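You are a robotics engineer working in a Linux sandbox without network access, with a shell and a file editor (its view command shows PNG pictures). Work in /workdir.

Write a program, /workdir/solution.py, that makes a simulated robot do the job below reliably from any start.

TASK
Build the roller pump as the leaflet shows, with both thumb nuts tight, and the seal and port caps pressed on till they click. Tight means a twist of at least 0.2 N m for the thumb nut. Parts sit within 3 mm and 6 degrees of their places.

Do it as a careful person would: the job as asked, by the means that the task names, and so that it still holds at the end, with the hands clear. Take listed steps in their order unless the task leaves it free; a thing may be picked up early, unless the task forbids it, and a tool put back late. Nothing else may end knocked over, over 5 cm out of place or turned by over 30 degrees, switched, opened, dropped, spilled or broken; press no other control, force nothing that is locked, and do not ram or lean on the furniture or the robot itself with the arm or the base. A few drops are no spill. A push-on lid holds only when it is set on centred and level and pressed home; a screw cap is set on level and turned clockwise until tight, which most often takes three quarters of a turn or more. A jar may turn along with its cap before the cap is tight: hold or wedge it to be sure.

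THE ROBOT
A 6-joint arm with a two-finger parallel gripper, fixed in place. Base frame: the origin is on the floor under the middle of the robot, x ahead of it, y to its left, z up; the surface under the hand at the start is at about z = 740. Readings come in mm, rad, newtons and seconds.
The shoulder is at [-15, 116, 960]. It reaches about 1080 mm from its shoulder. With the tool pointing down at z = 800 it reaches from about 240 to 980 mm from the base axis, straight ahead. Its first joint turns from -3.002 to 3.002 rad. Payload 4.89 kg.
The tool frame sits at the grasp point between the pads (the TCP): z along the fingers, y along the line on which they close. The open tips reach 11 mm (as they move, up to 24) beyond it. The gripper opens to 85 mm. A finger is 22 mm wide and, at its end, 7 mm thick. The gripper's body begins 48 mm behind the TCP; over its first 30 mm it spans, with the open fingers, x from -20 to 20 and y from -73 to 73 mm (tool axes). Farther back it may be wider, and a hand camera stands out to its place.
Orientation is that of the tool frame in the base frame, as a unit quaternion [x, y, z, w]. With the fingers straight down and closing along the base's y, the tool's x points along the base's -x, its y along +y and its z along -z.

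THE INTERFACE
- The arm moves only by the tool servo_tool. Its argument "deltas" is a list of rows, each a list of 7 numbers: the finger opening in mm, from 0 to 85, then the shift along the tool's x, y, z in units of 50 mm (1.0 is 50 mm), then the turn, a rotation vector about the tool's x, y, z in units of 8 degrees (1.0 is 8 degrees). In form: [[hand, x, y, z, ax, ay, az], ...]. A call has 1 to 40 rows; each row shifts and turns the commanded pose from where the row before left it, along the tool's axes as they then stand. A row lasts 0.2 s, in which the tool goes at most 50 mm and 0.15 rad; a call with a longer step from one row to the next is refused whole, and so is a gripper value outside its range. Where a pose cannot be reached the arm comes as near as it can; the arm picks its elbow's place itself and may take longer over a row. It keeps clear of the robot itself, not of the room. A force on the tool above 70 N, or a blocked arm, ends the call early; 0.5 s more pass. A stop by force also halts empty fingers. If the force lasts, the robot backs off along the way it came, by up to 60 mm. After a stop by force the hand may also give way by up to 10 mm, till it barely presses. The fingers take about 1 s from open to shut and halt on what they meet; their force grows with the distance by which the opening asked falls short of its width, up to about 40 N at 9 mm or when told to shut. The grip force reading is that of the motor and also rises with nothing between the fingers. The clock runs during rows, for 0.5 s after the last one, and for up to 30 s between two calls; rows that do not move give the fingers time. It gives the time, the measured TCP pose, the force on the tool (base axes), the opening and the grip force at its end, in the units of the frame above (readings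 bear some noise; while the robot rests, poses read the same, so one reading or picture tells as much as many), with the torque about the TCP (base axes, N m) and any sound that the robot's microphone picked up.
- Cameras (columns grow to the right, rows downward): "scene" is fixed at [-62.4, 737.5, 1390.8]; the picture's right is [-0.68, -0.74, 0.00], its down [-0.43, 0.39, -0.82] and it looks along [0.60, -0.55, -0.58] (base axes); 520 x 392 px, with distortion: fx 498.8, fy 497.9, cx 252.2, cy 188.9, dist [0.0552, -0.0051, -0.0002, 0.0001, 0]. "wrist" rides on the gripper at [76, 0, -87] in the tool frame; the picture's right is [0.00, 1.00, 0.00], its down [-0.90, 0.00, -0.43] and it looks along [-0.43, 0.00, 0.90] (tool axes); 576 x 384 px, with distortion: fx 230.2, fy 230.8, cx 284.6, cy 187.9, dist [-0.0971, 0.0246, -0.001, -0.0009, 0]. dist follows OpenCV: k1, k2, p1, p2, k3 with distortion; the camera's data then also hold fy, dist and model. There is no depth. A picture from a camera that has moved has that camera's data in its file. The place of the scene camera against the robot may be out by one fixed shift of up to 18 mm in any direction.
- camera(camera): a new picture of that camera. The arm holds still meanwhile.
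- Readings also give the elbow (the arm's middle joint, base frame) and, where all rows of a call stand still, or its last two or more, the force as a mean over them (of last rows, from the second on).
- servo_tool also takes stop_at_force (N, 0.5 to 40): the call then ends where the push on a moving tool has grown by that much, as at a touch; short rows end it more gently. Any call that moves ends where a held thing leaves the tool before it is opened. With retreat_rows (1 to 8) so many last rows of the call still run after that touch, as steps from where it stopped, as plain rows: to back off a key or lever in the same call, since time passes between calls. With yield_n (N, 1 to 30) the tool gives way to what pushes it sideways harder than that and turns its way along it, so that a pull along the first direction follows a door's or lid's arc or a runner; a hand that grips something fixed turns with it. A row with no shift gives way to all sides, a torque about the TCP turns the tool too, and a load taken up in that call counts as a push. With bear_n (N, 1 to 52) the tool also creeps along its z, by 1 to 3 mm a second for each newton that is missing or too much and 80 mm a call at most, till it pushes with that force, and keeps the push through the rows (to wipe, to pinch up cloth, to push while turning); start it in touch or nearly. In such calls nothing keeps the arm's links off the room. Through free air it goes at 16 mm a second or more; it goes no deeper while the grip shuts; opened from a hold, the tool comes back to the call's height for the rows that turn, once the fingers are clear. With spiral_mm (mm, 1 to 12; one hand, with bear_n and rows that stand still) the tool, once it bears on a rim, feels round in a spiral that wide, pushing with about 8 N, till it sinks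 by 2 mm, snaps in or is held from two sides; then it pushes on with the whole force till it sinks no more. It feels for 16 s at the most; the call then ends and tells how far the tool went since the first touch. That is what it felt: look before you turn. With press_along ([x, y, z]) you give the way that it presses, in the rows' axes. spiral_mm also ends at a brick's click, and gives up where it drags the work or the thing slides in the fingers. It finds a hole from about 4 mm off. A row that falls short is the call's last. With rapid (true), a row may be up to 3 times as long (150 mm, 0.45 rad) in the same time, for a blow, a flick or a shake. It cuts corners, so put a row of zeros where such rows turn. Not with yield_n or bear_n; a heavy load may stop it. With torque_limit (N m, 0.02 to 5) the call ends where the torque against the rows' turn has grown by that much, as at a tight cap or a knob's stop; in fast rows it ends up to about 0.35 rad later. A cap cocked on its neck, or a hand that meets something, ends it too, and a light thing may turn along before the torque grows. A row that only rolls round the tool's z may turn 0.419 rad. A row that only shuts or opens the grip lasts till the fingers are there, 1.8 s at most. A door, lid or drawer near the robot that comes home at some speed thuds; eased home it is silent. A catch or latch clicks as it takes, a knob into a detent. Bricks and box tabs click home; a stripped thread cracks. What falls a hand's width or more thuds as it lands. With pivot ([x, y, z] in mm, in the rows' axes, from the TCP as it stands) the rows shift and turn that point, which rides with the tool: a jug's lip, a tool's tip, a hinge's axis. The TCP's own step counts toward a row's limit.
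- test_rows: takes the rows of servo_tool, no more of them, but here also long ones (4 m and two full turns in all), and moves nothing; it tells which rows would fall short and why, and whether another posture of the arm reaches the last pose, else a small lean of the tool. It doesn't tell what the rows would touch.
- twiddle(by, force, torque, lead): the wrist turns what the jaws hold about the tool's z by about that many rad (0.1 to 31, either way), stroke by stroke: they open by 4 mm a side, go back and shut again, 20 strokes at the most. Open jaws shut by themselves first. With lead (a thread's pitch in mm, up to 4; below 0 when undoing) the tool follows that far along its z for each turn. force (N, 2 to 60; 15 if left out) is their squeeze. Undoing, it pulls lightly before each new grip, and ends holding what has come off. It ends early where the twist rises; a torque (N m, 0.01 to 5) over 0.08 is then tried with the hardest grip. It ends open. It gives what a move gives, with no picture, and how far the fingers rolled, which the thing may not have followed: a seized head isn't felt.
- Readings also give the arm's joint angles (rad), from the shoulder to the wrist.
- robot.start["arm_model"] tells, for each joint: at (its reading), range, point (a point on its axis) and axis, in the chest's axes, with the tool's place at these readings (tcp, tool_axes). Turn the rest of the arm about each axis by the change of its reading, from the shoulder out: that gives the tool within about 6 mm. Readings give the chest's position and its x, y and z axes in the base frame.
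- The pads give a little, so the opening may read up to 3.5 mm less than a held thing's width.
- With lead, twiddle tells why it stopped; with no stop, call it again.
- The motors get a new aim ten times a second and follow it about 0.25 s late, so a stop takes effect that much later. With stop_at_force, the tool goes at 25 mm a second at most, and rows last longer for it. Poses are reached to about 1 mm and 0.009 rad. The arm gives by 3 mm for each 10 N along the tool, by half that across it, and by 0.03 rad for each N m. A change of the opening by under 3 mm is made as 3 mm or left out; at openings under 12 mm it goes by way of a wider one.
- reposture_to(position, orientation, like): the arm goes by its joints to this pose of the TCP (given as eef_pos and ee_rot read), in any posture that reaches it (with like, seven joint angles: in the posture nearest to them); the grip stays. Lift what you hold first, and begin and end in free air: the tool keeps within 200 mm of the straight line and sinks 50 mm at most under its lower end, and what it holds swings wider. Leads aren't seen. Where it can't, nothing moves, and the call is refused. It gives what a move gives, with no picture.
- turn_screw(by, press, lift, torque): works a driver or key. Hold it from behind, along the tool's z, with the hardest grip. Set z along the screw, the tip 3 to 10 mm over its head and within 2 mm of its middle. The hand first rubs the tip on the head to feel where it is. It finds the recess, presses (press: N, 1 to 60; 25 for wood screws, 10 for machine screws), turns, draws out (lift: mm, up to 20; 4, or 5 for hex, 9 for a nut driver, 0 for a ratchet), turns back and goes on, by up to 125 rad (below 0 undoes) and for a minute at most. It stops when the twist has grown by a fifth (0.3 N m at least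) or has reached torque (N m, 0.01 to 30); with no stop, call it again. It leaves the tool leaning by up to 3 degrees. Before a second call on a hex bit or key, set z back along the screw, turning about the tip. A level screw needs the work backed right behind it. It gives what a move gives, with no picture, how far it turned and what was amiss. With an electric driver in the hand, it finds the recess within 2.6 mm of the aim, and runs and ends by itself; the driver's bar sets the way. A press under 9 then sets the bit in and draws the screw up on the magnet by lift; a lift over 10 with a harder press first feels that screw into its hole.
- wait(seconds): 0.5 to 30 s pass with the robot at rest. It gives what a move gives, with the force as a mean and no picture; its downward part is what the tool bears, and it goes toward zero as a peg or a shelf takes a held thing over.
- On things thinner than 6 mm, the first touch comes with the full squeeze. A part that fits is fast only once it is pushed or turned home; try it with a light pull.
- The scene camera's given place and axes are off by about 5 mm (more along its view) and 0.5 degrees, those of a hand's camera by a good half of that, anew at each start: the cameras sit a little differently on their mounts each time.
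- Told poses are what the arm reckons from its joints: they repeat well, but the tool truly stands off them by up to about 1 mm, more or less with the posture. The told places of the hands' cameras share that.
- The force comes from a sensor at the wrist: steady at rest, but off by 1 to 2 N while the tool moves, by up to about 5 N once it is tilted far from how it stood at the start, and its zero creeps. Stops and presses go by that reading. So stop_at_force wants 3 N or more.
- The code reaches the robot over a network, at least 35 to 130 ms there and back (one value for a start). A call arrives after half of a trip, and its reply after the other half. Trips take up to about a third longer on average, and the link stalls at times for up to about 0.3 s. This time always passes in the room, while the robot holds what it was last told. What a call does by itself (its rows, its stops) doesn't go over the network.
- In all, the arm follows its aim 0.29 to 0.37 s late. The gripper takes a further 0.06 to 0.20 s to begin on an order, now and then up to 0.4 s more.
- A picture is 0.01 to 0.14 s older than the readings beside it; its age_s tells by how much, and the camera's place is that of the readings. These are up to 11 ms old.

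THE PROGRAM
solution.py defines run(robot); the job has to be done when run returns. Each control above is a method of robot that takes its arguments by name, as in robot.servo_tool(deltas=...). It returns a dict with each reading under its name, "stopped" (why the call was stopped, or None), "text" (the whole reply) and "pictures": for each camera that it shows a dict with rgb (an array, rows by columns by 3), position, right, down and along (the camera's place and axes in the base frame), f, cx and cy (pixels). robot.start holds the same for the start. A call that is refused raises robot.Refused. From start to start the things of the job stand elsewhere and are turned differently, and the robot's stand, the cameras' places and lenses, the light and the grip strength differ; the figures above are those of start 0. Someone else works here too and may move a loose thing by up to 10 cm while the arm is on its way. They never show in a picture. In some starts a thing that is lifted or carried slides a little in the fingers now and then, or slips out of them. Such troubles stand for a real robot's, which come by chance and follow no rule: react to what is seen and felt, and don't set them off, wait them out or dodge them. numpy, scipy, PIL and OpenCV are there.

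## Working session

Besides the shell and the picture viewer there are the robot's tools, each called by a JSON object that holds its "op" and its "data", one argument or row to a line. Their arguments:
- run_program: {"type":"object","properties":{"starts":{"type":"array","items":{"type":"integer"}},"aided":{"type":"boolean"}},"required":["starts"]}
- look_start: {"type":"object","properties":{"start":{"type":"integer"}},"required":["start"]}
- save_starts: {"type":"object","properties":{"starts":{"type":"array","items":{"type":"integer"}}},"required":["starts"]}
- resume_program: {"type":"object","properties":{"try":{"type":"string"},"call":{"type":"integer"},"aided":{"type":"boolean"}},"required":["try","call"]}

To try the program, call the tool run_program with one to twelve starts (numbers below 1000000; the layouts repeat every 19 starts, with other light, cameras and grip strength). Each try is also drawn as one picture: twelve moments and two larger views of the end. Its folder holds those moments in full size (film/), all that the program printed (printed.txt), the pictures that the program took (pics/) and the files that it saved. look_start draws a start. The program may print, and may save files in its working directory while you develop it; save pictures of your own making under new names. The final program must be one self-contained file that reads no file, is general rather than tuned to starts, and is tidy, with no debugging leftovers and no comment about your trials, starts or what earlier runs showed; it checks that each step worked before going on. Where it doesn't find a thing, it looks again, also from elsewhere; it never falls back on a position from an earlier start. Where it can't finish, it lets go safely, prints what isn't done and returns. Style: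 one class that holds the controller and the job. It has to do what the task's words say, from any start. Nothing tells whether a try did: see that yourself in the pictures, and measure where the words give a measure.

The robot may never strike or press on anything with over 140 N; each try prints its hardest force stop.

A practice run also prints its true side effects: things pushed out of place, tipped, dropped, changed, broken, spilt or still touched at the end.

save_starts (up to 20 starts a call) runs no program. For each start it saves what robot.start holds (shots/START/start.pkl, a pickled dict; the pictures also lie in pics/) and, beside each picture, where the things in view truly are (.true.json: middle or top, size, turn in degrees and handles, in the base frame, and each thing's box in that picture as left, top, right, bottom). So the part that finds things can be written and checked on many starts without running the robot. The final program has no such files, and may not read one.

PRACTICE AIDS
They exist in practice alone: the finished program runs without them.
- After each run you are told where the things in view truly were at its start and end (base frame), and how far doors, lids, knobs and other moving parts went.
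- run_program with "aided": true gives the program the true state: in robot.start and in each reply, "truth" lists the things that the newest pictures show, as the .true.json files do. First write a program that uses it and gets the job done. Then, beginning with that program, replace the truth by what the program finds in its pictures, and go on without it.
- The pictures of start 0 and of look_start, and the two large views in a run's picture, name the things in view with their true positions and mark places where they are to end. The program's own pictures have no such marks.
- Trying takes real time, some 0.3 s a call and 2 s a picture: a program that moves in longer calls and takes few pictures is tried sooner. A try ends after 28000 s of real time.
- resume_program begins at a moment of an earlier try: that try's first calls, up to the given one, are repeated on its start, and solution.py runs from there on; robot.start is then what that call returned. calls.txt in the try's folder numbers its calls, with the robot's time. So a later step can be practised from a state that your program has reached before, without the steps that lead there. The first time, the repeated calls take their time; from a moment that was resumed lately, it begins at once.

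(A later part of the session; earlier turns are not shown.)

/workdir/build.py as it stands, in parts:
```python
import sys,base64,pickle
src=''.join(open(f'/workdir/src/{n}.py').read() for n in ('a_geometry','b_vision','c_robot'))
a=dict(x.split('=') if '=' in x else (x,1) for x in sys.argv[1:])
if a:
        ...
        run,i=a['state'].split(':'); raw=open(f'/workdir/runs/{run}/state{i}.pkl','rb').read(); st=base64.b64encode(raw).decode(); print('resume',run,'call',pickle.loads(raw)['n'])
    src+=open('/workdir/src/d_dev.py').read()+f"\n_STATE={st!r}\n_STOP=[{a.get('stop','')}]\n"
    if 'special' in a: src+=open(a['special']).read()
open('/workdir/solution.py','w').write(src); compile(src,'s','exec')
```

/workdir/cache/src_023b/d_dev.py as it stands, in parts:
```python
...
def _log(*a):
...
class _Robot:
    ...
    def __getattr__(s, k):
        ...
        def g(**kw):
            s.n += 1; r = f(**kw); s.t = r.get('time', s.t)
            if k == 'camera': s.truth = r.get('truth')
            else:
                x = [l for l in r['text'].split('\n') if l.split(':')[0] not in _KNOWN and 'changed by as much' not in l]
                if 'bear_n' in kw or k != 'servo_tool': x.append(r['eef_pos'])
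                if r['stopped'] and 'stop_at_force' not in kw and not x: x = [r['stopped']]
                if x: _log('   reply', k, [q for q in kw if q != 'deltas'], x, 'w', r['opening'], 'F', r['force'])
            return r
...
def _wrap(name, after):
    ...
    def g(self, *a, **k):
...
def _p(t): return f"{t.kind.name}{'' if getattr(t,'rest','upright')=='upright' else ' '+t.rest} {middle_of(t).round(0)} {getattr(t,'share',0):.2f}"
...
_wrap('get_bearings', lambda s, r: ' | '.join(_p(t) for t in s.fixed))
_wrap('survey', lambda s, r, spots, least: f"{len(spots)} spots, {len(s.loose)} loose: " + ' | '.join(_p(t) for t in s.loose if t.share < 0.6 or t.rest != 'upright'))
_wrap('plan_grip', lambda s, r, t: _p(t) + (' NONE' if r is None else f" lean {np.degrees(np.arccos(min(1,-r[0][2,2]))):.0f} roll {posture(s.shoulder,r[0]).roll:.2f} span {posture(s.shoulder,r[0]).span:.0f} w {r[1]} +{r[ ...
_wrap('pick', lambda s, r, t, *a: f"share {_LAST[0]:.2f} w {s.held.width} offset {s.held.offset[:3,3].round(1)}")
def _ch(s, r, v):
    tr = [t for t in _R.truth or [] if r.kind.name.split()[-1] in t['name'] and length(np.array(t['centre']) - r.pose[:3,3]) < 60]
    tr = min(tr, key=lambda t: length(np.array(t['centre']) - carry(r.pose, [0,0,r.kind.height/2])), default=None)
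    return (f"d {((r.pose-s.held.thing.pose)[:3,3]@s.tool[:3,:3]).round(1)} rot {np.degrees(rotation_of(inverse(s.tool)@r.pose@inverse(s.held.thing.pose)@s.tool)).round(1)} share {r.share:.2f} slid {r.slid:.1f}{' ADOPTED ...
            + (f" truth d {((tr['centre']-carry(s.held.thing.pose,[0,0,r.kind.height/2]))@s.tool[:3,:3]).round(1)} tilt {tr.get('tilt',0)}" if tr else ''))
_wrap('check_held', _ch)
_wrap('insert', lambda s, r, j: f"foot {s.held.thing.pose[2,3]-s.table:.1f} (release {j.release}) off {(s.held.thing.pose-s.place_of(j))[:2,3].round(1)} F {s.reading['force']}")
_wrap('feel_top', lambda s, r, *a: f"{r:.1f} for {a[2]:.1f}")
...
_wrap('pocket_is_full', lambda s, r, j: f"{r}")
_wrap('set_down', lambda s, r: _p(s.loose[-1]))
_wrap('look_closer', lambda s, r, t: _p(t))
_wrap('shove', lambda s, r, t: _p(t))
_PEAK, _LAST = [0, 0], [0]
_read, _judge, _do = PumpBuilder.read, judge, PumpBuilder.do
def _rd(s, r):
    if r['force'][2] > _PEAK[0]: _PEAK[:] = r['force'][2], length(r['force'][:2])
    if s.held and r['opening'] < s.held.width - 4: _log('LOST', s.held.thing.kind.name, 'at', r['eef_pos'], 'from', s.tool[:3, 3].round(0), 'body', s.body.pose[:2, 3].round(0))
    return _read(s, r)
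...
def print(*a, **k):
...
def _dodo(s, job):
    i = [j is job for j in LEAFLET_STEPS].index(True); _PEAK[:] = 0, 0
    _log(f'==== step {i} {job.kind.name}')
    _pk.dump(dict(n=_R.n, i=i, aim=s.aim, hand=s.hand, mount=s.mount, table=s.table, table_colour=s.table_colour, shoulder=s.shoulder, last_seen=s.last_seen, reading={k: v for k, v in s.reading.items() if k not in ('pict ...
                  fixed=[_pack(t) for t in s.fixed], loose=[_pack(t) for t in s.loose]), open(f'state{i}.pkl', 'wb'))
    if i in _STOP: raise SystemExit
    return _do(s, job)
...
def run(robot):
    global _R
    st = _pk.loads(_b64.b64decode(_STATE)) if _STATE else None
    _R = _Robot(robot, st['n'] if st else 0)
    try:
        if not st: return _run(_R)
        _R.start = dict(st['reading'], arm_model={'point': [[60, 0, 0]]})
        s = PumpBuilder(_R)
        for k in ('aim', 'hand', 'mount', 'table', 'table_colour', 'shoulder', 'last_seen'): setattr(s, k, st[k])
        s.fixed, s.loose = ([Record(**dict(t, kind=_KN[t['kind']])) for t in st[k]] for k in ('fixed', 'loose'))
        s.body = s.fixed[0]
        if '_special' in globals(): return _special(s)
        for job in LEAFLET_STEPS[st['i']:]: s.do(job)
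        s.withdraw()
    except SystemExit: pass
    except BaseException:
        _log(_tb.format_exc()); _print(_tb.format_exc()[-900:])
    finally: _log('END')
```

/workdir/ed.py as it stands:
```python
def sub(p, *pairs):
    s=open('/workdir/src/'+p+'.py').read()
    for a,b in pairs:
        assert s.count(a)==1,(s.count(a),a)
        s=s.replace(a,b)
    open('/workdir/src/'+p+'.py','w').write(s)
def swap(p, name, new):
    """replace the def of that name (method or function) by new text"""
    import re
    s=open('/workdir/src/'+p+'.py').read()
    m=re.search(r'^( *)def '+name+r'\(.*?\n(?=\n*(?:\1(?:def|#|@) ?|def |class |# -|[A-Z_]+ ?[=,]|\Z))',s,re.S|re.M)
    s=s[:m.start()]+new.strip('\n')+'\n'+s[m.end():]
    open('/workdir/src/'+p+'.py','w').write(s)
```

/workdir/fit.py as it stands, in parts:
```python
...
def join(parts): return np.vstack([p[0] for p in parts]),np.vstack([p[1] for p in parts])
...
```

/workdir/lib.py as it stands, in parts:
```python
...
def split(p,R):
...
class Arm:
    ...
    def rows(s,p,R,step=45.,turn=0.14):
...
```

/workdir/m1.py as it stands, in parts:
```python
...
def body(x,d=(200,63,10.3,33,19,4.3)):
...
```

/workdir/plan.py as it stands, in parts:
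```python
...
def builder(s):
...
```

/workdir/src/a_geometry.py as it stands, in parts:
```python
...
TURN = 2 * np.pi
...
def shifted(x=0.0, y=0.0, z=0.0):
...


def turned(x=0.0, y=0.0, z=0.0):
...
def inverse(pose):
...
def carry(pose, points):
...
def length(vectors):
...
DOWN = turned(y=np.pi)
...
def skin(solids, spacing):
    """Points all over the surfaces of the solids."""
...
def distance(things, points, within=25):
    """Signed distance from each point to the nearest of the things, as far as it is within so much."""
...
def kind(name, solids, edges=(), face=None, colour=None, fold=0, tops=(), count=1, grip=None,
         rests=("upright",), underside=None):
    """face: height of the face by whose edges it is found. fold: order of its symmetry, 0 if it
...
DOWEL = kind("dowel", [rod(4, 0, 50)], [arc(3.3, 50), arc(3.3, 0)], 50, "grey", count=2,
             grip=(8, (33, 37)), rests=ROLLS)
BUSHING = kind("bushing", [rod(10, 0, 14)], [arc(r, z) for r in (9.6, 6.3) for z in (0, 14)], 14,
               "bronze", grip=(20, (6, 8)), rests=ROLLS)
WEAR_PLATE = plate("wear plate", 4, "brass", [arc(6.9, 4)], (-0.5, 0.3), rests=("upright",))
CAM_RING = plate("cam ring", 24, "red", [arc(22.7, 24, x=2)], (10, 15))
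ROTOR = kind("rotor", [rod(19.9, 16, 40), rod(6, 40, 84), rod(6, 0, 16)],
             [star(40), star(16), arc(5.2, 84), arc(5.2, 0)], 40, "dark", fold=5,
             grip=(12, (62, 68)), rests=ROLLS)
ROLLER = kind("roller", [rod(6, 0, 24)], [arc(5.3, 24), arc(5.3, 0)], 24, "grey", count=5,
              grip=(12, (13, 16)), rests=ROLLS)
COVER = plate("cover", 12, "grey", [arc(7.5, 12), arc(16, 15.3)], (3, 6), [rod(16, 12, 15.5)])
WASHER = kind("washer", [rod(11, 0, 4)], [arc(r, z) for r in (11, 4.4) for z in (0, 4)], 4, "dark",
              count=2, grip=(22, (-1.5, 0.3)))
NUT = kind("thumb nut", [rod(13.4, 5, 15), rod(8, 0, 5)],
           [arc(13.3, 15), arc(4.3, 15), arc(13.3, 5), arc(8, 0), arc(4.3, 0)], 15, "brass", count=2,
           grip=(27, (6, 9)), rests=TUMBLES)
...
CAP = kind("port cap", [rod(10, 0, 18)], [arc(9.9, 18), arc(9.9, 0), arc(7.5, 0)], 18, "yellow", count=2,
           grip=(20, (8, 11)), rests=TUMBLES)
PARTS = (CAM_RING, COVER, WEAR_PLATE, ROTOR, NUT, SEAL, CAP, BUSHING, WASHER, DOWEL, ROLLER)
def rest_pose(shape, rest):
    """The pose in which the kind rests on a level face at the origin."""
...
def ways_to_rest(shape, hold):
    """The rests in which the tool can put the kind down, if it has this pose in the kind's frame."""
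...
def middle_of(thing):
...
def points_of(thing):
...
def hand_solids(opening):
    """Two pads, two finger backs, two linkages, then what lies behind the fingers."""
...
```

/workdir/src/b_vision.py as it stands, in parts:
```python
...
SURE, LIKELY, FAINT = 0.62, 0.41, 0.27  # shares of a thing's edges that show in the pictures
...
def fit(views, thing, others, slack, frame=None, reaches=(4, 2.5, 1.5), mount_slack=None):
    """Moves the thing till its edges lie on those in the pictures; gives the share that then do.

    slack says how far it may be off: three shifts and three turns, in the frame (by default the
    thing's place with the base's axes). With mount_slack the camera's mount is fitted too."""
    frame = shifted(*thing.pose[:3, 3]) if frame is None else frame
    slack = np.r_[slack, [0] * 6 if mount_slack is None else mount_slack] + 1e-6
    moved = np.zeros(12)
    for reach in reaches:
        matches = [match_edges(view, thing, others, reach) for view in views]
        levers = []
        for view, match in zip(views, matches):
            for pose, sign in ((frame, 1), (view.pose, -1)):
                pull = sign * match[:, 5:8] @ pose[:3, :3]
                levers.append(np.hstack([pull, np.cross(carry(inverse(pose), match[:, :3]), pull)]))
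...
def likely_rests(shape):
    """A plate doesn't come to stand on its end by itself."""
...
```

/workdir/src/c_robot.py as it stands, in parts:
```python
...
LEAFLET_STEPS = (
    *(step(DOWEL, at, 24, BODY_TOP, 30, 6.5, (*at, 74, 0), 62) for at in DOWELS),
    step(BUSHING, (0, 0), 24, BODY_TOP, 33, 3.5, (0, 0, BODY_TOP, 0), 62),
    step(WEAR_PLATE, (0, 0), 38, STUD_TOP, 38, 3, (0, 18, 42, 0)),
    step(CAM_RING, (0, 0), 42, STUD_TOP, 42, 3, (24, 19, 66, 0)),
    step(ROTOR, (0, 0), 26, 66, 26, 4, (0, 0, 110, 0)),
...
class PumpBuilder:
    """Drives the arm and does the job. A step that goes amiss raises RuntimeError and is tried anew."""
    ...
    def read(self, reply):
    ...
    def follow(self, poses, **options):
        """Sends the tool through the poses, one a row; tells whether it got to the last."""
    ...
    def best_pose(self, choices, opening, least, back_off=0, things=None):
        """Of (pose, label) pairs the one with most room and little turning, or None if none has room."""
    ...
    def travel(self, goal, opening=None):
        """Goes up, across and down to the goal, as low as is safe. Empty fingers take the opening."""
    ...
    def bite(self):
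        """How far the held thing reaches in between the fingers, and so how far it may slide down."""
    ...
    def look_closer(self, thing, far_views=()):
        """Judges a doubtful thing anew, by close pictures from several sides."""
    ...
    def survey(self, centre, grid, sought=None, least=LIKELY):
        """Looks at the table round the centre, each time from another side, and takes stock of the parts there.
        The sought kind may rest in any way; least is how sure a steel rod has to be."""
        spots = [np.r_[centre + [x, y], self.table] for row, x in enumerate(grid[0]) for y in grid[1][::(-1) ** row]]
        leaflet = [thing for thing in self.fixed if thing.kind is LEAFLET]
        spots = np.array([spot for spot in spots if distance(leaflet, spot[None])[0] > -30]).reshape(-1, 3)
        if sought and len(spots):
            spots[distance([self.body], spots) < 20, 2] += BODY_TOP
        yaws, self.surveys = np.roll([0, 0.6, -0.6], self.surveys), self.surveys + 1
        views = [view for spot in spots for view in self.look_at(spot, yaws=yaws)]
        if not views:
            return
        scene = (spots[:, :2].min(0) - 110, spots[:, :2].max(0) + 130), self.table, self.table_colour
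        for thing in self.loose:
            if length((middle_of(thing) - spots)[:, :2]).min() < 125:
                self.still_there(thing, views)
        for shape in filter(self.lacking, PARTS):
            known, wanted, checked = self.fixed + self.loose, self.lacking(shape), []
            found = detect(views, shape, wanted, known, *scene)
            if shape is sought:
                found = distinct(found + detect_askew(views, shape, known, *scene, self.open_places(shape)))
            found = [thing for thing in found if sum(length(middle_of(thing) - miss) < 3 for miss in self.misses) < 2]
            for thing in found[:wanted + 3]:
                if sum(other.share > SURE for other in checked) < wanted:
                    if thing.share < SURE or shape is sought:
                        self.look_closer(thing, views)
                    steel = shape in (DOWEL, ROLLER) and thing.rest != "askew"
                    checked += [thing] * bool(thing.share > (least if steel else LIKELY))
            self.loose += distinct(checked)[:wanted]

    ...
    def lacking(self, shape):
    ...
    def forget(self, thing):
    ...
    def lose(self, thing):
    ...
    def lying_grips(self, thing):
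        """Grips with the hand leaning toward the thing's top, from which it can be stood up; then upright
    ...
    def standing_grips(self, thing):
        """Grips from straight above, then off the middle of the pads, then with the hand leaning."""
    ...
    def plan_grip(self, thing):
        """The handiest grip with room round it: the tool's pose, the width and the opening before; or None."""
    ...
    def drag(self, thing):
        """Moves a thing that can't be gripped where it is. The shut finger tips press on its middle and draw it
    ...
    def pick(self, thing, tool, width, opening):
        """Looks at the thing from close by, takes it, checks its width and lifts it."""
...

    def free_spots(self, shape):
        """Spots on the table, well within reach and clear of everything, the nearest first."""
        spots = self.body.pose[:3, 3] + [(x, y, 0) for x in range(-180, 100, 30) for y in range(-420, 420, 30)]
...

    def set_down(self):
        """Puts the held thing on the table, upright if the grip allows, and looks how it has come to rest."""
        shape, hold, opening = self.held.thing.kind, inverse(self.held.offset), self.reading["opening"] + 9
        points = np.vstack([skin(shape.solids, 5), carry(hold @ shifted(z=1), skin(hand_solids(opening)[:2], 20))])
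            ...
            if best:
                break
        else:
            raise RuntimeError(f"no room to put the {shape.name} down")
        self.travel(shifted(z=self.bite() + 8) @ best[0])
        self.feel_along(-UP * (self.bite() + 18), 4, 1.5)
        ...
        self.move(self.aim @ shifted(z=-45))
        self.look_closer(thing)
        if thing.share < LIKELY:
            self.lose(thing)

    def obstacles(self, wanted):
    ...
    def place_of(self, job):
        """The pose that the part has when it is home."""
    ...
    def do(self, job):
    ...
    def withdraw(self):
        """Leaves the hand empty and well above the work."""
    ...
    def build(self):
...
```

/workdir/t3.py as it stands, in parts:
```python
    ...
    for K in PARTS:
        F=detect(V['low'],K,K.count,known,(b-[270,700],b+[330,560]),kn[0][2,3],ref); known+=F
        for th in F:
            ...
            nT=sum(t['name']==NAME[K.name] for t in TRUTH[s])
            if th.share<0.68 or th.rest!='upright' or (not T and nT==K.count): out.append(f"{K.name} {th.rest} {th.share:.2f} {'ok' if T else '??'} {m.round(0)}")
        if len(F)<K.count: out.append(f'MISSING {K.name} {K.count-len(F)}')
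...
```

```bash
cd /workdir && cat > e2.py <<'E'
from ed import *
sub('b_vision',('''    frame = shifted(*thing.pose[:3, 3]) if frame is None else frame
''','''    if not views:
        return 0.0
    frame = shifted(*thing.pose[:3, 3]) if frame is None else frame
'''))
sub('c_robot',('''        self.look_closer(thing)
        if thing.share < LIKELY:
            self.lose(thing)
''','''        if rest in ("askew", *likely_rests(shape)):
            self.look_closer(thing)
            if thing.share < LIKELY:
                self.lose(thing)
'''))
s=open('src/d_dev.py').read()
a=s.index("_wrap('survey'"); b=s.index("_wrap('plan_grip'")
s=s[:a]+'''def _tr(t):
    tr = [q for q in _R.truth or [] if t.kind.name.split()[-1] in q['name']]
    c = carry(t.pose, [0, 0, t.kind.height / 2]); q = min(tr, key=lambda q: length(q['centre'] - c), default=None)
    return f" tilt {np.degrees(np.arccos(t.pose[2,2].clip(-1,1))):.0f}" + (f" (truth d {(q['centre']-c).round(0)} tilt {q.get('tilt',0)})" if q else '')
_wrap('survey', lambda s, r, c, g, sought=None, least=0: f"{c.round(0)} {len(g[0])*len(g[1])} spots for {sought and sought.name}, {len(s.loose)} loose, lacking {[k.name for k in PARTS if s.lacking(k)]}: " + ' | '.join(_p(t) for t in s.loose if t.share < 0.55 or t.rest != 'upright'))
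'''+s[b:]
a=s.index("def _ch("); b=s.index("_wrap('insert'")
s=s[:a]+'''def _ch(s, r, v):
    t = s.held.thing; tr = [q for q in _R.truth or [] if t.kind.name.split()[-1] in q['name'] and length(np.array(q['centre']) - t.pose[:3,3]) < 70]
    tr = min(tr, key=lambda q: length(np.array(q['centre']) - carry(t.pose, [0,0,t.kind.height/2])), default=None)
    return f"slid {r:.1f}" + (f" truth d {((tr['centre']-carry(t.pose,[0,0,t.kind.height/2]))@s.tool[:3,:3]).round(1)} tilt {tr.get('tilt',0)}" if tr else '')
_wrap('check_held', _ch)
'''+s[b:]
s=s.replace("_wrap('set_down', lambda s, r: _p(s.loose[-1]))","_wrap('set_down', lambda s, r: f'lost {len(s.lost)}')")
s=s.replace("_wrap('look_closer', lambda s, r, t: _p(t))","_wrap('look_closer', lambda s, r, t, *a: _p(t) + _tr(t))")
s=s.replace("_wrap('shove', lambda s, r, t: _p(t))","_wrap('drag', lambda s, r, t: _p(t))")
s=s.replace("""'at', r['eef_pos'], 'from', s.tool[:3, 3].round(0), 'body', s.body.pose[:2, 3].round(0))""","""'at', carry(inverse(s.body.pose), r['eef_pos']).round(0), 'in body; body', s.body.pose[:2, 3].round(0))""")
s=s.replace("last_seen=s.last_seen, ","").replace(", 'last_seen'):","):")
s=s.replace("""        for job in LEAFLET_STEPS[st['i']:]: s.do(job)
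        s.withdraw()""","""        s.get_bearings = s.take_stock = lambda: None
        s.build()""")
s=s.replace("""        s.body = s.fixed[0]
""","""        s.body, s.to_do = s.fixed[0], list(LEAFLET_STEPS[st['i']:])
""")
s=s.replace("""            s.n += 1; r = f(**kw);""","""            if k == 'servo_tool' and _ARM and len(kw) == 1 and len(kw['deltas']) >= 6 and kw['deltas'][0][0] == 0: kw = _drop(kw['deltas'])
            s.n += 1; r = f(**kw);""")
s=s.replace("""_PEAK, _LAST =""","""_ARM, _RNG, _DONE = {}, np.random.default_rng(), {}
def _drop(rows):
    if _ARM['skip']:
        _ARM['skip'] -= 1; return dict(deltas=rows)
    n, w = len(rows), min(85, _ARM['w'] + 5)
    cut = int({'early': _RNG.integers(1, 6), 'mid': n * _RNG.uniform(0.3, 0.8), 'late': max(1, n - _RNG.integers(4, 11)), 'hover': 0}[_ARM['mode']])
    cut = min(cut, 28); _log('FORCED DROP', _ARM['mode'], cut, 'of', n); _ARM.clear()
    return dict(deltas=rows[:cut] + [[w, *r[1:]] for r in rows[cut:cut + 3]] + [[w] + [0] * 6] * 2 + [[0] * 7] * 6)
_insert = PumpBuilder.insert
def _ins(s, job):
    i = [j is job for j in LEAFLET_STEPS].index(True)
    if _RNG.random() < _DROP[i > 11] * (1 if job.kind is not ROLLER else 0.6) and i not in _DONE:
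        _DONE[i] = 1; mode = _RNG.choice(['early', 'mid', 'late', 'hover'], p=[0.15, 0.25, 0.5, 0.1])
        _ARM.update(mode=mode, w=s.held.width, skip=0)
        if mode == 'hover':
            _ARM.clear(); ch = s.check_held
            def once(v):
                del s.check_held; r = ch(v); _ARM.update(mode=mode, w=s.held.width, skip=0); s.follow([s.aim] * 6); return r
            s.check_held = once
    return _insert(s, job)
PumpBuilder.insert = _ins
_PEAK, _LAST =""")
open('src/d_dev.py','w').write(s)
s=open('build.py').read()
s=s.replace("""_STOP=[{a.get('stop','')}]\\n""","""_STOP=[{a.get('stop','')}]\\n_DROP=[{a.get('drop','0,0')}]\\n""")
open('build.py','w').write(s)
E
python3 e2.py && python3 build.py dev drop=0.7,0.35 && cat plan.py && ls /tmp/det*.pkl /tmp/map*.pkl 2>/dev/null | wc -l; ls cache | head -50
```

```text
from dev import *
exec(open('/workdir/src/c_robot.py').read())
def builder(s):
    b=PumpBuilder.__new__(PumpBuilder); M=pickle.load(open(f'cache/map{s}.pkl','rb'))
    T=[Record(kind=KN[k],pose=p,rest=r,share=0.8) for k,p,r in M]
    b.fixed=[T[0],T[3],T[1],T[2]]; b.loose=T[4:]; b.body=T[0]; b.table=T[0].pose[2,3]; b.shoulder=np.array([60,0,960.]); b.held=None; b.last_seen={}
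    b.survey_round=lambda *a:None; b.take_stock()
    b.tool=shifted(600,100,900)@DOWN; b.aim=b.tool.copy(); b.hand=0
    return b
if __name__=='__main__':
  for s in map(int,sys.argv[1:]):
    b=builder(s); out=[]
    for job in LEAFLET_STEPS:
        t=max([t for t in b.loose if t.kind is job.kind],key=lambda t:t.share); t0=time.time()
        g=b.plan_grip(t); dt=time.time()-t0
        lean=None if g is None else np.degrees(np.arccos(min(1,-g[0][2,2])))
        if g is None or lean>1 or t.kind is WASHER and abs((inverse(t.pose)@g[0])[2,3]-22.8)>.2 or g[2]-g[1]<16: out.append(f"{t.kind.name} {t.rest if t.rest!='upright' else ''} {carry(inverse(b.body.pose),middle_of(t)).round(0)} "+('NONE' if g is None else f"lean {lean:.0f} +{g[2]-g[1]}")+f" {dt:.0f}s")
        b.forget(t); b.fixed.append(Record(kind=job.kind,pose=b.place_of(job)))
    print(s,' | '.join(out),flush=True)
38
det0.pkl
det1.pkl
det10.pkl
det11.pkl
det12.pkl
det13.pkl
det14.pkl
det15.pkl
det16.pkl
det17.pkl
det18.pkl
det2.pkl
det3.pkl
det4.pkl
det5.pkl
det6.pkl
det7.pkl
det8.pkl
det9.pkl
map0.pkl
map1.pkl
map10.pkl
map11.pkl
map12.pkl
map13.pkl
map14.pkl
map15.pkl
map16.pkl
map17.pkl
map18.pkl
map2.pkl
map3.pkl
map4.pkl
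map5.pkl
map6.pkl
map7.pkl
map8.pkl
map9.pkl
src_022
src_023b
```

```bash
cd /workdir && sed -i 's/b.last_seen={}/b.lost=[]; b.misses=[]; b.to_do=list(LEAFLET_STEPS)/; s/b.survey_round=lambda/b.survey=lambda/' plan.py && (python3 t3.py 0 1 2 3 4 5 6 7 8 9 > /tmp/a.txt & python3 t3.py 10 11 12 13 14 15 16 17 18 > /tmp/b.txt; wait; cat /tmp/a.txt /tmp/b.txt | cut -c1-330)
```

```text
0 38s cover upright 0.29 ?? [499. -78. 762.] | thumb nut upright 0.31 ?? [792. -76. 747.] | thumb nut inverted 0.29 ?? [509.  -5. 753.] | port cap lying 0.28 ?? [488.  -9. 768.] | port cap upright 0.27 ?? [507.  79. 755.] | washer upright 0.39 ?? [ 508. -110.  768.] | washer upright 0.32 ?? [506. -52. 768.] | washer upright 0.29
1 55s rotor lying 0.42 ok [726. 219. 759.] | rotor lying 0.34 ?? [692. 249. 767.] | rotor lying 0.29 ?? [ 429. -252.  759.] | rotor lying 0.28 ?? [676.  54. 797.] | thumb nut lying 0.29 ?? [594. 278. 753.] | thumb nut lying 0.28 ?? [ 393. -478.  753.] | port cap lying 0.28 ?? [ 464. -136.  768.] | MISSING bushing 1 | washer upri
2 43s cover upright 0.30 ?? [ 549. -120.  754.] | thumb nut lying 0.28 ?? [ 443. -412.  753.] | port cap lying 0.28 ?? [529. -53. 768.] | washer upright 0.50 ?? [ 544. -154.  760.] | washer upright 0.48 ok [ 546. -102.  760.] | washer upright 0.28 ?? [ 815. -206.  742.] | washer upright 0.28 ?? [506. 151. 742.] | dowel upright 0
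3 45s cover upright 0.29 ?? [627. -69. 754.] | wear plate upright 0.49 ok [623. -21. 760.] | wear plate upright 0.33 ?? [1019. -291.  742.] | thumb nut inverted 0.31 ?? [619.  21. 754.] | thumb nut lying 0.28 ?? [813. 575. 754.] | thumb nut upright 0.28 ?? [ 879. -145.  748.] | port cap lying 0.31 ?? [605. -65. 772.] | port cap 
4 37s cover upright 0.30 ?? [ 500. -171.  762.] | thumb nut upright 0.31 ?? [ 793. -256.  747.] | thumb nut lying 0.29 ?? [ 548. -102.  771.] | thumb nut upright 0.28 ?? [482. 558. 747.] | port cap lying 0.37 ?? [ 500. -102.  768.] | port cap lying 0.30 ?? [ 529. -104.  768.] | port cap upright 0.30 ?? [526. -16. 755.] | bushing
5 42s cover upright 0.32 ?? [ 524. -131.  762.] | wear plate upright 0.28 ?? [ 968. -285.  741.] | rotor upright 0.60 ok [505. 497. 781.] | rotor lying 0.29 ?? [ 450. -401.  758.] | port cap lying 0.38 ?? [ 442. -420.  749.] | port cap lying 0.29 ?? [509. -47. 768.] | MISSING washer 2 | dowel upright 0.64 ok [668. 584. 773.] | r
6 35s cover upright 0.33 ?? [ 490. -150.  754.] | thumb nut upright 0.31 ?? [ 639. -163.  747.] | thumb nut lying 0.28 ?? [ 394. -403.  752.] | thumb nut inverted 0.27 ?? [ 572. -126.  747.] | thumb nut lying 0.27 ?? [ 393. -429.  752.] | port cap lying 0.36 ?? [495.   9. 768.] | MISSING port cap 1 | bushing upright 0.31 ?? [482
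7 38s cover upright 0.32 ?? [525. -75. 754.] | wear plate upright 0.47 ok [518. -27. 760.] | wear plate upright 0.37 ?? [ 968. -338.  742.] | wear plate upright 0.31 ?? [ 960. -200.  742.] | thumb nut lying 0.31 ?? [499. -55. 775.] | thumb nut inverted 0.29 ?? [706.  -6. 747.] | port cap lying 0.36 ?? [498.  -7. 772.] | port cap
8 34s cover upright 0.33 ?? [ 527. -211.  754.] | port cap lying 0.28 ?? [ 512. -140.  768.] | port cap lying 0.27 ?? [552. -60. 768.] | washer upright 0.53 ?? [ 518. -243.  760.] | washer upright 0.49 ok [ 525. -190.  760.] | dowel upright 0.33 ?? [713. 190. 803.] | dowel upright 0.30 ?? [715.  99. 803.]
9 34s cover upright 0.31 ?? [ 503. -135.  754.] | wear plate upright 0.28 ?? [ 895. -255.  742.] | thumb nut lying 0.29 ?? [476.  -6. 771.] | port cap upright 0.31 ?? [480.  17. 755.] | port cap lying 0.29 ?? [511. -70. 768.] | port cap lying 0.29 ?? [510.  15. 768.] | washer upright 0.49 ok [ 499. -117.  760.] | washer upright 
10 46s cover upright 0.28 ?? [576. -84. 754.] | wear plate upright 0.40 ok [579. -39. 760.] | thumb nut lying 0.29 ?? [557. -74. 775.] | thumb nut lying 0.28 ?? [ 393. -424.  753.] | port cap upright 0.27 ?? [566.   7. 755.] | washer upright 0.46 ok [ 571. -129.  760.] | washer upright 0.36 ?? [979. 441. 741.] | washer upright 0
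11 43s port cap lying 0.30 ?? [509.  -6. 768.] | port cap lying 0.28 ?? [517. -95. 768.] | dowel upright 0.61 ok [650. 514. 773.] | dowel lying 0.45 ?? [527.  10. 750.] | dowel lying 0.42 ?? [ 536. -106.  750.] | dowel upright 0.32 ?? [788. 266. 777.] | dowel upright 0.30 ?? [715.  99. 803.] | dowel lying 0.29 ?? [ 534. -106.  7
12 44s cover upright 0.65 ?? [608.  13. 754.] | cover upright 0.31 ?? [ 592. -100.  762.] | wear plate upright 0.45 ?? [606.  14. 760.] | wear plate upright 0.28 ?? [1010. -100.  741.] | thumb nut upright 0.38 ?? [ 728. -112.  747.] | port cap lying 0.30 ?? [581. -27. 772.] | washer upright 0.31 ?? [ 586. -131.  768.] | washer u
13 44s cover upright 0.30 ?? [ 700. -141.  754.] | wear plate upright 0.42 ok [683. -96. 760.] | rotor upright 0.66 ok [664. 469. 781.] | thumb nut upright 0.32 ?? [665. -54. 754.] | thumb nut upright 0.32 ?? [1025. -269.  747.] | thumb nut lying 0.30 ?? [732. 539. 753.] | port cap lying 0.31 ?? [650. -82. 772.] | MISSING bushin
14 31s cover upright 0.28 ?? [604. -70. 754.] | wear plate upright 0.48 ok [590. -24. 760.] | wear plate upright 0.28 ?? [1018. -289.  742.] | thumb nut upright 0.28 ?? [ 704. -308.  747.] | thumb nut lying 0.27 ?? [661. 121. 753.] | MISSING port cap 2 | washer upright 0.56 ok [ 615. -113.  760.] | washer upright 0.36 ?? [565.  
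15 43s cover upright 0.32 ?? [ 596. -357.  754.] | thumb nut lying 0.29 ?? [ 565. -270.  771.] | thumb nut lying 0.28 ?? [870. 121. 753.] | thumb nut inverted 0.28 ?? [ 785. -287.  747.] | thumb nut lying 0.28 ?? [ 559. -200.  771.] | port cap lying 0.32 ?? [ 569. -295.  768.] | port cap lying 0.30 ?? [ 600. -287.  768.] | port 
16 39s cover upright 0.29 ?? [658. -96. 754.] | wear plate upright 0.53 ok [678. -53. 760.] | wear plate upright 0.31 ?? [ 945. -255.  742.] | thumb nut lying 0.35 ?? [487. 253. 766.] | thumb nut lying 0.28 ?? [ 938. -109.  754.] | thumb nut lying 0.28 ?? [ 445. -399.  754.] | thumb nut upright 0.28 ?? [ 860. -138.  748.] | MISS
17 45s cover upright 0.38 ?? [ 488. -158.  754.] | cover inverted 0.27 ?? [479. -94. 762.] | thumb nut upright 0.30 ?? [849. -30. 747.] | thumb nut upright 0.29 ?? [422. 282. 747.] | thumb nut lying 0.28 ?? [ 392. -425.  753.] | port cap lying 0.29 ?? [490.   1. 768.] | bushing lying 0.29 ?? [457.  -5. 768.] | washer upright 0.5
18 45s cover upright 0.30 ?? [633. -66. 754.] | wear plate upright 0.31 ?? [1045. -258.  742.] | thumb nut lying 0.32 ?? [597.   9. 771.] | thumb nut lying 0.29 ?? [725. 293. 753.] | thumb nut lying 0.29 ?? [591.  70. 771.] | port cap lying 0.29 ?? [635.  -4. 768.] | port cap upright 0.27 ?? [628.  88. 755.] | port cap upright 0
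```

```bash
cd /workdir && cat > t16.py <<'E'
from plan import *
class Fake:
    Refused=KeyError
    def __init__(s,b): s.b=b; s.pose=b.tool.copy(); s.w=0
    def servo_tool(s,deltas,**k):
        for r in deltas:
            assert length(np.array(r[1:4]))<=1.001 and length(np.array(r[4:]))*np.radians(8)<=0.15,r
            s.pose=s.pose@shifted(*np.array(r[1:4])*50)@turned(*np.array(r[4:])*np.radians(8))
        w=max(deltas[-1][0],s.w)
        return dict(eef_pos=s.pose[:3,3],ee_rot=Rotation.from_matrix(s.pose[:3,:3]).as_quat(),opening=w,text='',stopped=None,force=[0,0,0])
def case(name,K,pose,rest='askew',s=0,done=3):
    b=builder(s); b.robot=Fake(b); b.reading=dict(opening=0); b.clicked=False
    for job in LEAFLET_STEPS[:done]:
        b.forget([t for t in b.loose if t.kind is job.kind][0]); b.fixed.append(Record(kind=job.kind,pose=b.place_of(job)))
    t=[t for t in b.loose if t.kind is K][0]; t.pose=b.body.pose@pose; t.rest=rest
    b.loose=[o for o in b.loose if o is t or distance([o],points_of(t)).min()>0]
    b.still_there=lambda *a:True; b.photo=lambda:None; b.look_closer=lambda *a:None
    out=[]
    for i in range(4):
        t0=time.time(); g=b.plan_grip(t); dt=time.time()-t0
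        if g is None:
            p=t.pose.copy(); t0=time.time()
            try: b.drag(t); out.append(f'NONE {dt:.0f}s drag {((t.pose-p)[:3,3]@b.body.pose[:3,:3]).round(0)} {time.time()-t0:.0f}s')
            except RuntimeError as e: out.append(f'NONE {dt:.0f}s {e}')
            break
        sh=b.set_hand
        def set_hand(o): b.robot.w=g[1] if o==0 else 0; sh(o)
        b.set_hand=set_hand; b.pick(t,*g); out.append(f'grip {dt:.0f}s lean {np.degrees(np.arccos(min(1,-g[0][2,2]))):.0f} w {g[1]} bite {b.bite():.0f}')
        if t.rest!='askew' and b.held.offset[2,2]<-0.995: break
        try: b.set_down(); out.append(f'down {t.rest} {middle_of(t).round(0)}')
        except RuntimeError as e: out.append(str(e)); break
        b.set_hand=sh
    print(name,'|',' | '.join(out),flush=True)
T=turned; S=shifted
case('wear leaning on body by end',WEAR_PLATE,S(0,-85,18)@T(z=1.57)@T(y=-0.35))
case('wear on base plate edge',WEAR_PLATE,S(0,-70,4)@T(x=0.15))
case('wear leaning on body side',WEAR_PLATE,S(0,-52,22)@T(x=0.75))
case('wear on dowels',WEAR_PLATE,S(0,5,58)@T(x=-0.6)@T(z=0.1))
case('ring inverted',CAM_RING,S(0,-120,0)@rest_pose(CAM_RING,'inverted'),'inverted')
case('cover inverted',COVER,S(0,-120,0)@rest_pose(COVER,'inverted'),'inverted')
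case('dowel by base',DOWEL,S(0,-53,0)@rest_pose(DOWEL,'lying'),'lying',done=0)
case('dowel on base',DOWEL,S(0,-37,8)@rest_pose(DOWEL,'lying'),'lying',done=0)
case('dowel leaning on base',DOWEL,S(0,-85,4)@T(z=1.57)@T(y=1.35),done=0)
case('roller on base',ROLLER,S(0,-39,8)@rest_pose(ROLLER,'lying'),'lying')
case('roller on ring',ROLLER,S(0,-18,66)@rest_pose(ROLLER,'lying'),'lying',done=6)
case('bushing on base',BUSHING,S(0,-43,8)@rest_pose(BUSHING,'lying'),'lying',done=2)
case('rotor leaning',ROTOR,S(0,-110,8)@T(z=1.57)@T(y=1.1))
case('rotor tilted in ring',ROTOR,S(-6,0,45)@T(y=0.3),done=5)
case('washer on base',WASHER,S(0,-44,8),'upright')
case('nut inverted',NUT,S(0,-120,0)@rest_pose(NUT,'inverted'),'inverted')
case('cap by body',CAP,S(0,-43,8)@rest_pose(CAP,'inverted'),'inverted')
E
timeout 560 python3 t16.py
```

```text
wear leaning on body by end | grip 0s lean 0 w 55.0 bite 22 | no room to put the wear plate down
wear on base plate edge | NONE 3s drag [-77. -21.  -0.] 0s
wear leaning on body side | NONE 0s drag [ 35. -20.   0.] 0s
wear on dowels | grip 1s lean 34 w 55.0 bite 8 | no room to put the wear plate down
ring inverted | grip 0s lean 45 w 55 bite 22 | no room to put the cam ring down
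cover inverted | grip 0s lean 45 w 55 bite 22 | down lying [750.  40. 795.] | grip 0s lean 50 w 55 bite 22 | down upright [750.  40. 746.] | grip 0s lean 0 w 55 bite 12
dowel by base | grip 1s lean 0 w 50.0 bite 8 | down lying [570. 280. 744.] | grip 0s lean 0 w 8 bite 8 | down lying [570. 280. 744.] | grip 0s lean 0 w 8 bite 8 | down lying [570. 280. 744.] | grip 0s lean 0 w 8 bite 8 | down lying [570. 280. 744.]
dowel on base | grip 1s lean 0 w 50.0 bite 8 | down lying [570. 280. 744.] | grip 0s lean 0 w 8 bite 8 | down lying [570. 280. 744.] | grip 0s lean 0 w 8 bite 8 | down lying [570. 280. 744.] | grip 0s lean 0 w 8 bite 8 | down lying [570. 280. 744.]
dowel leaning on base | grip 2s lean 0 w 8.0 bite 16 | down lying [570. 280. 744.] | grip 0s lean 45 w 8 bite 22 | down upright [570. 280. 765.] | grip 1s lean 0 w 8 bite 17
roller on base | grip 1s lean 0 w 24.0 bite 10 | down lying [570. 250. 746.] | grip 0s lean 40 w 12 bite 13 | down lying [570. 250. 746.] | grip 0s lean 45 w 12 bite 13 | down upright [570. 250. 752.] | grip 1s lean 0 w 12 bite 11
roller on ring | grip 0s lean 0 w 24.0 bite 10 | down lying [570. 250. 746.] | grip 0s lean 45 w 12 bite 13 | down upright [570. 250. 752.] | grip 1s lean 0 w 12 bite 11
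bushing on base | grip 0s lean 0 w 14.0 bite 18 | down lying [540. 190. 750.] | grip 0s lean 40 w 20 bite 13 | down lying [540. 160. 750.] | grip 0s lean 40 w 20 bite 13 | down lying [540. 160. 750.] | grip 0s lean 40 w 20 bite 13 | down lying [540. 160. 750.]
rotor leaning | grip 0s lean 0 w 12.0 bite 22 | down lying [540. 310. 759.] | grip 0s lean 40 w 12 bite 22 | down upright [540. 340. 768.] | grip 0s lean 0 w 12 bite 22
rotor tilted in ring | grip 0s lean 17 w 12.0 bite 12 | down upright [540. 160. 768.] | grip 0s lean 0 w 12 bite 22
washer on base | grip 1s lean 0 w 22 bite 8
nut inverted | grip 0s lean 45 w 27 bite 10 | down lying [510. 250. 753.] | grip 0s lean 0 w 27 bite 22 | down lying [510. 250. 753.] | grip 0s lean 0 w 27 bite 22 | down lying [510. 250. 753.] | grip 0s lean 0 w 27 bite 22 | down lying [510. 250. 753.]
cap by body | grip 0s lean 45 w 20 bite 13 | down lying [540. 190. 750.] | grip 0s lean 0 w 20 bite 18 | down lying [540. 190. 750.] | grip 0s lean 0 w 20 bite 18 | down lying [540. 190. 750.] | grip 0s lean 0 w 20 bite 18 | down lying [540. 190. 750.]
```

```bash
cd /workdir && cat > e3.py <<'E'
from ed import *
swap('c_robot','free_spots','''
    def free_spots(self):
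        """Spots on the table, well within reach and clear of everything, the nearest first."""
        spots = self.body.pose[:3, 3] + [(x, y, 0) for x in range(-180, 121, 40) for y in range(-440, 401, 40)]
        room = distance(self.fixed + self.loose, spots, 99) > 45
        spots = spots[room & (np.abs(length((spots - self.shoulder)[:, :2]) - 640) < 180)]
        return spots[np.argsort(length(spots - self.tool[:3, 3]))]

    def plan_set_down(self):
        """The tool's pose that puts the held thing on the table, and its rest there: upright if the grip allows,
        else so that there is room to turn it further."""
        shape, hold, opening = self.held.thing.kind, inverse(self.held.offset), self.reading["opening"] + 9
        points = np.vstack([skin(shape.solids, 8), carry(hold @ shifted(z=1), skin(hand_solids(opening)[:2], 20))])
        for rest, resting in [*ways_to_rest(shape, hold), ("askew", DOWN @ self.held.offset)]:
            resting = shifted(*-carry(resting, shape.solids[0, :3])[:2], -carry(resting, points)[:, 2].min()) @ resting
            for spot in self.free_spots():
                poses = [shifted(*spot) @ turned(z=yaw) @ resting for yaw in np.linspace(0, TURN, 12, False)]
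                choices = [(pose @ hold, None) for pose in poses
                           if distance(self.fixed + self.loose, carry(pose, points)).min() > 18
                           and self.can_turn_further(Record(kind=shape, pose=pose, rest=rest))]
                best = self.best_pose(choices, opening, 2.5, 45)
                if best:
                    return best[0], rest
        raise RuntimeError(f"no room to put the {shape.name} down")

    def can_turn_further(self, thing):
        """Whether there is room for the leaning grip that a thing needs unless it is upright."""
        if thing.rest not in ("lying", "inverted"):
            return True
        grips = self.lying_grips(thing) if thing.rest == "lying" else self.standing_grips(thing)
        return any(self.best_pose(choices, width + 12, 2.2, 45) for width, choices in islice(grips, 2))
''')
s=open('src/c_robot.py').read()
a=s.index('        shape, hold, opening = self.held.thing.kind',s.index('def set_down')); b=s.index('        self.travel(shifted(z=self.bite() + 8)')
s=s[:a]+'        shape, (tool, rest) = self.held.thing.kind, self.plan_set_down()\n'+s[b:]
s=s.replace('self.travel(shifted(z=self.bite() + 8) @ best[0])','self.travel(shifted(z=self.bite() + 8) @ tool)')
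open('src/c_robot.py','w').write(s)
s=open('t3.py').read()
s=s.replace("ref); known+=F","ref); R=F[K.count:]; F=[t for t in F[:K.count] if t.share>LIKELY]; known+=F\n        if R and F and R[0].share>F[-1].share-0.2: out.append(f'rival {K.name} {R[0].rest} {R[0].share:.2f}/{F[-1].share:.2f}')").replace("th.share<0.68","th.share<0.5")
open('t3.py','w').write(s)
E
python3 e3.py; sed -i 's/out.append(f.down {t.rest} {middle_of(t).round(0)}.)/out.append(f"down {t.rest} {middle_of(t).round(0)} {time.time()-t0:.0f}s")/' t16.py; timeout 560 python3 t16.py
```

```text
wear leaning on body by end | grip 0s lean 0 w 55.0 bite 22 | down upright [520. 250. 742.] 0s | grip 0s lean 17 w 55 bite 18 | down upright [520. 210. 742.] 1s | grip 0s lean 0 w 55 bite 8
wear on base plate edge | NONE 3s drag [-77. -21.  -0.] 0s
wear leaning on body side | NONE 0s drag [ 35. -20.   0.] 0s
wear on dowels | grip 1s lean 34 w 55.0 bite 8 | down upright [520. 170. 742.] 1s | grip 0s lean 0 w 55 bite 8
ring inverted | grip 0s lean 45 w 55 bite 22 | down lying [560. 250. 795.] 0s | grip 0s lean 50 w 55 bite 22 | down upright [520. 210. 752.] 0s | grip 0s lean 0 w 55 bite 14
cover inverted | grip 0s lean 45 w 55 bite 22 | down lying [560. 250. 795.] 0s | grip 0s lean 50 w 55 bite 22 | down upright [520. 210. 746.] 0s | grip 0s lean 0 w 55 bite 12
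dowel by base | grip 0s lean 0 w 50.0 bite 8 | down lying [560. 170. 744.] 1s | grip 0s lean 45 w 8 bite 22 | down upright [560. 170. 765.] 0s | grip 0s lean 0 w 8 bite 17
dowel on base | grip 0s lean 0 w 50.0 bite 8 | down lying [560. 170. 744.] 1s | grip 0s lean 45 w 8 bite 22 | down upright [560. 170. 765.] 0s | grip 0s lean 0 w 8 bite 17
dowel leaning on base | grip 2s lean 0 w 8.0 bite 16 | down lying [560. 170. 744.] 2s | grip 0s lean 45 w 8 bite 22 | down upright [560. 170. 765.] 0s | grip 0s lean 0 w 8 bite 17
roller on base | grip 1s lean 0 w 24.0 bite 10 | down lying [560. 250. 746.] 1s | grip 0s lean 45 w 12 bite 13 | down upright [560. 250. 752.] 0s | grip 1s lean 0 w 12 bite 11
roller on ring | grip 0s lean 0 w 24.0 bite 10 | down lying [560. 250. 746.] 1s | grip 0s lean 45 w 12 bite 13 | down upright [560. 250. 752.] 0s | grip 1s lean 0 w 12 bite 11
bushing on base | grip 0s lean 0 w 14.0 bite 18 | down lying [560. 170. 750.] 1s | grip 0s lean 45 w 20 bite 12 | down upright [560. 170. 747.] 0s | grip 1s lean 0 w 20 bite 8
rotor leaning | grip 0s lean 0 w 12.0 bite 22 | down lying [560. 170. 759.] 0s | grip 0s lean 45 w 12 bite 22 | down upright [560. 170. 768.] 0s | grip 0s lean 0 w 12 bite 22
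rotor tilted in ring | grip 0s lean 17 w 12.0 bite 12 | down upright [760. 250. 768.] 1s | grip 0s lean 0 w 12 bite 22
washer on base | grip 1s lean 0 w 22 bite 8
nut inverted | grip 0s lean 45 w 27 bite 10 | down lying [560. 210. 753.] 1s | grip 0s lean 45 w 27 bite 17 | down upright [560. 210. 750.] 0s | grip 1s lean 0 w 27 bite 9
cap by body | grip 0s lean 45 w 20 bite 13 | down lying [560. 170. 750.] 0s | grip 0s lean 45 w 20 bite 14 | down upright [560. 170. 749.] 0s | grip 0s lean 0 w 20 bite 10
```

```bash
cd /workdir && (python3 t3.py 0 1 2 3 4 5 6 7 8 9 > /tmp/a.txt & python3 t3.py 10 11 12 13 14 15 16 17 18 > /tmp/b.txt; wait; cat /tmp/a.txt /tmp/b.txt | cut -c1-260)
```

```text
0 32s 
1 37s rival rotor lying 0.34/0.42 | rotor lying 0.42 ok [726. 219. 759.]
2 37s roller lying 0.59 ok [777. 134. 746.]
3 31s roller lying 0.71 ok [795. 349. 746.]
4 31s 
5 39s 
6 33s 
7 33s 
8 32s 
9 35s 
10 39s 
11 37s rival dowel lying 0.45/0.61
12 36s 
13 34s 
14 30s 
15 38s roller lying 0.77 ok [832.  90. 746.]
16 33s 
17 36s 
18 37s roller lying 0.66 ok [739. 325. 746.]
```

```bash
cd /workdir && python3 build.py dev drop=0.7,0.35
```

```text
(no output)
```

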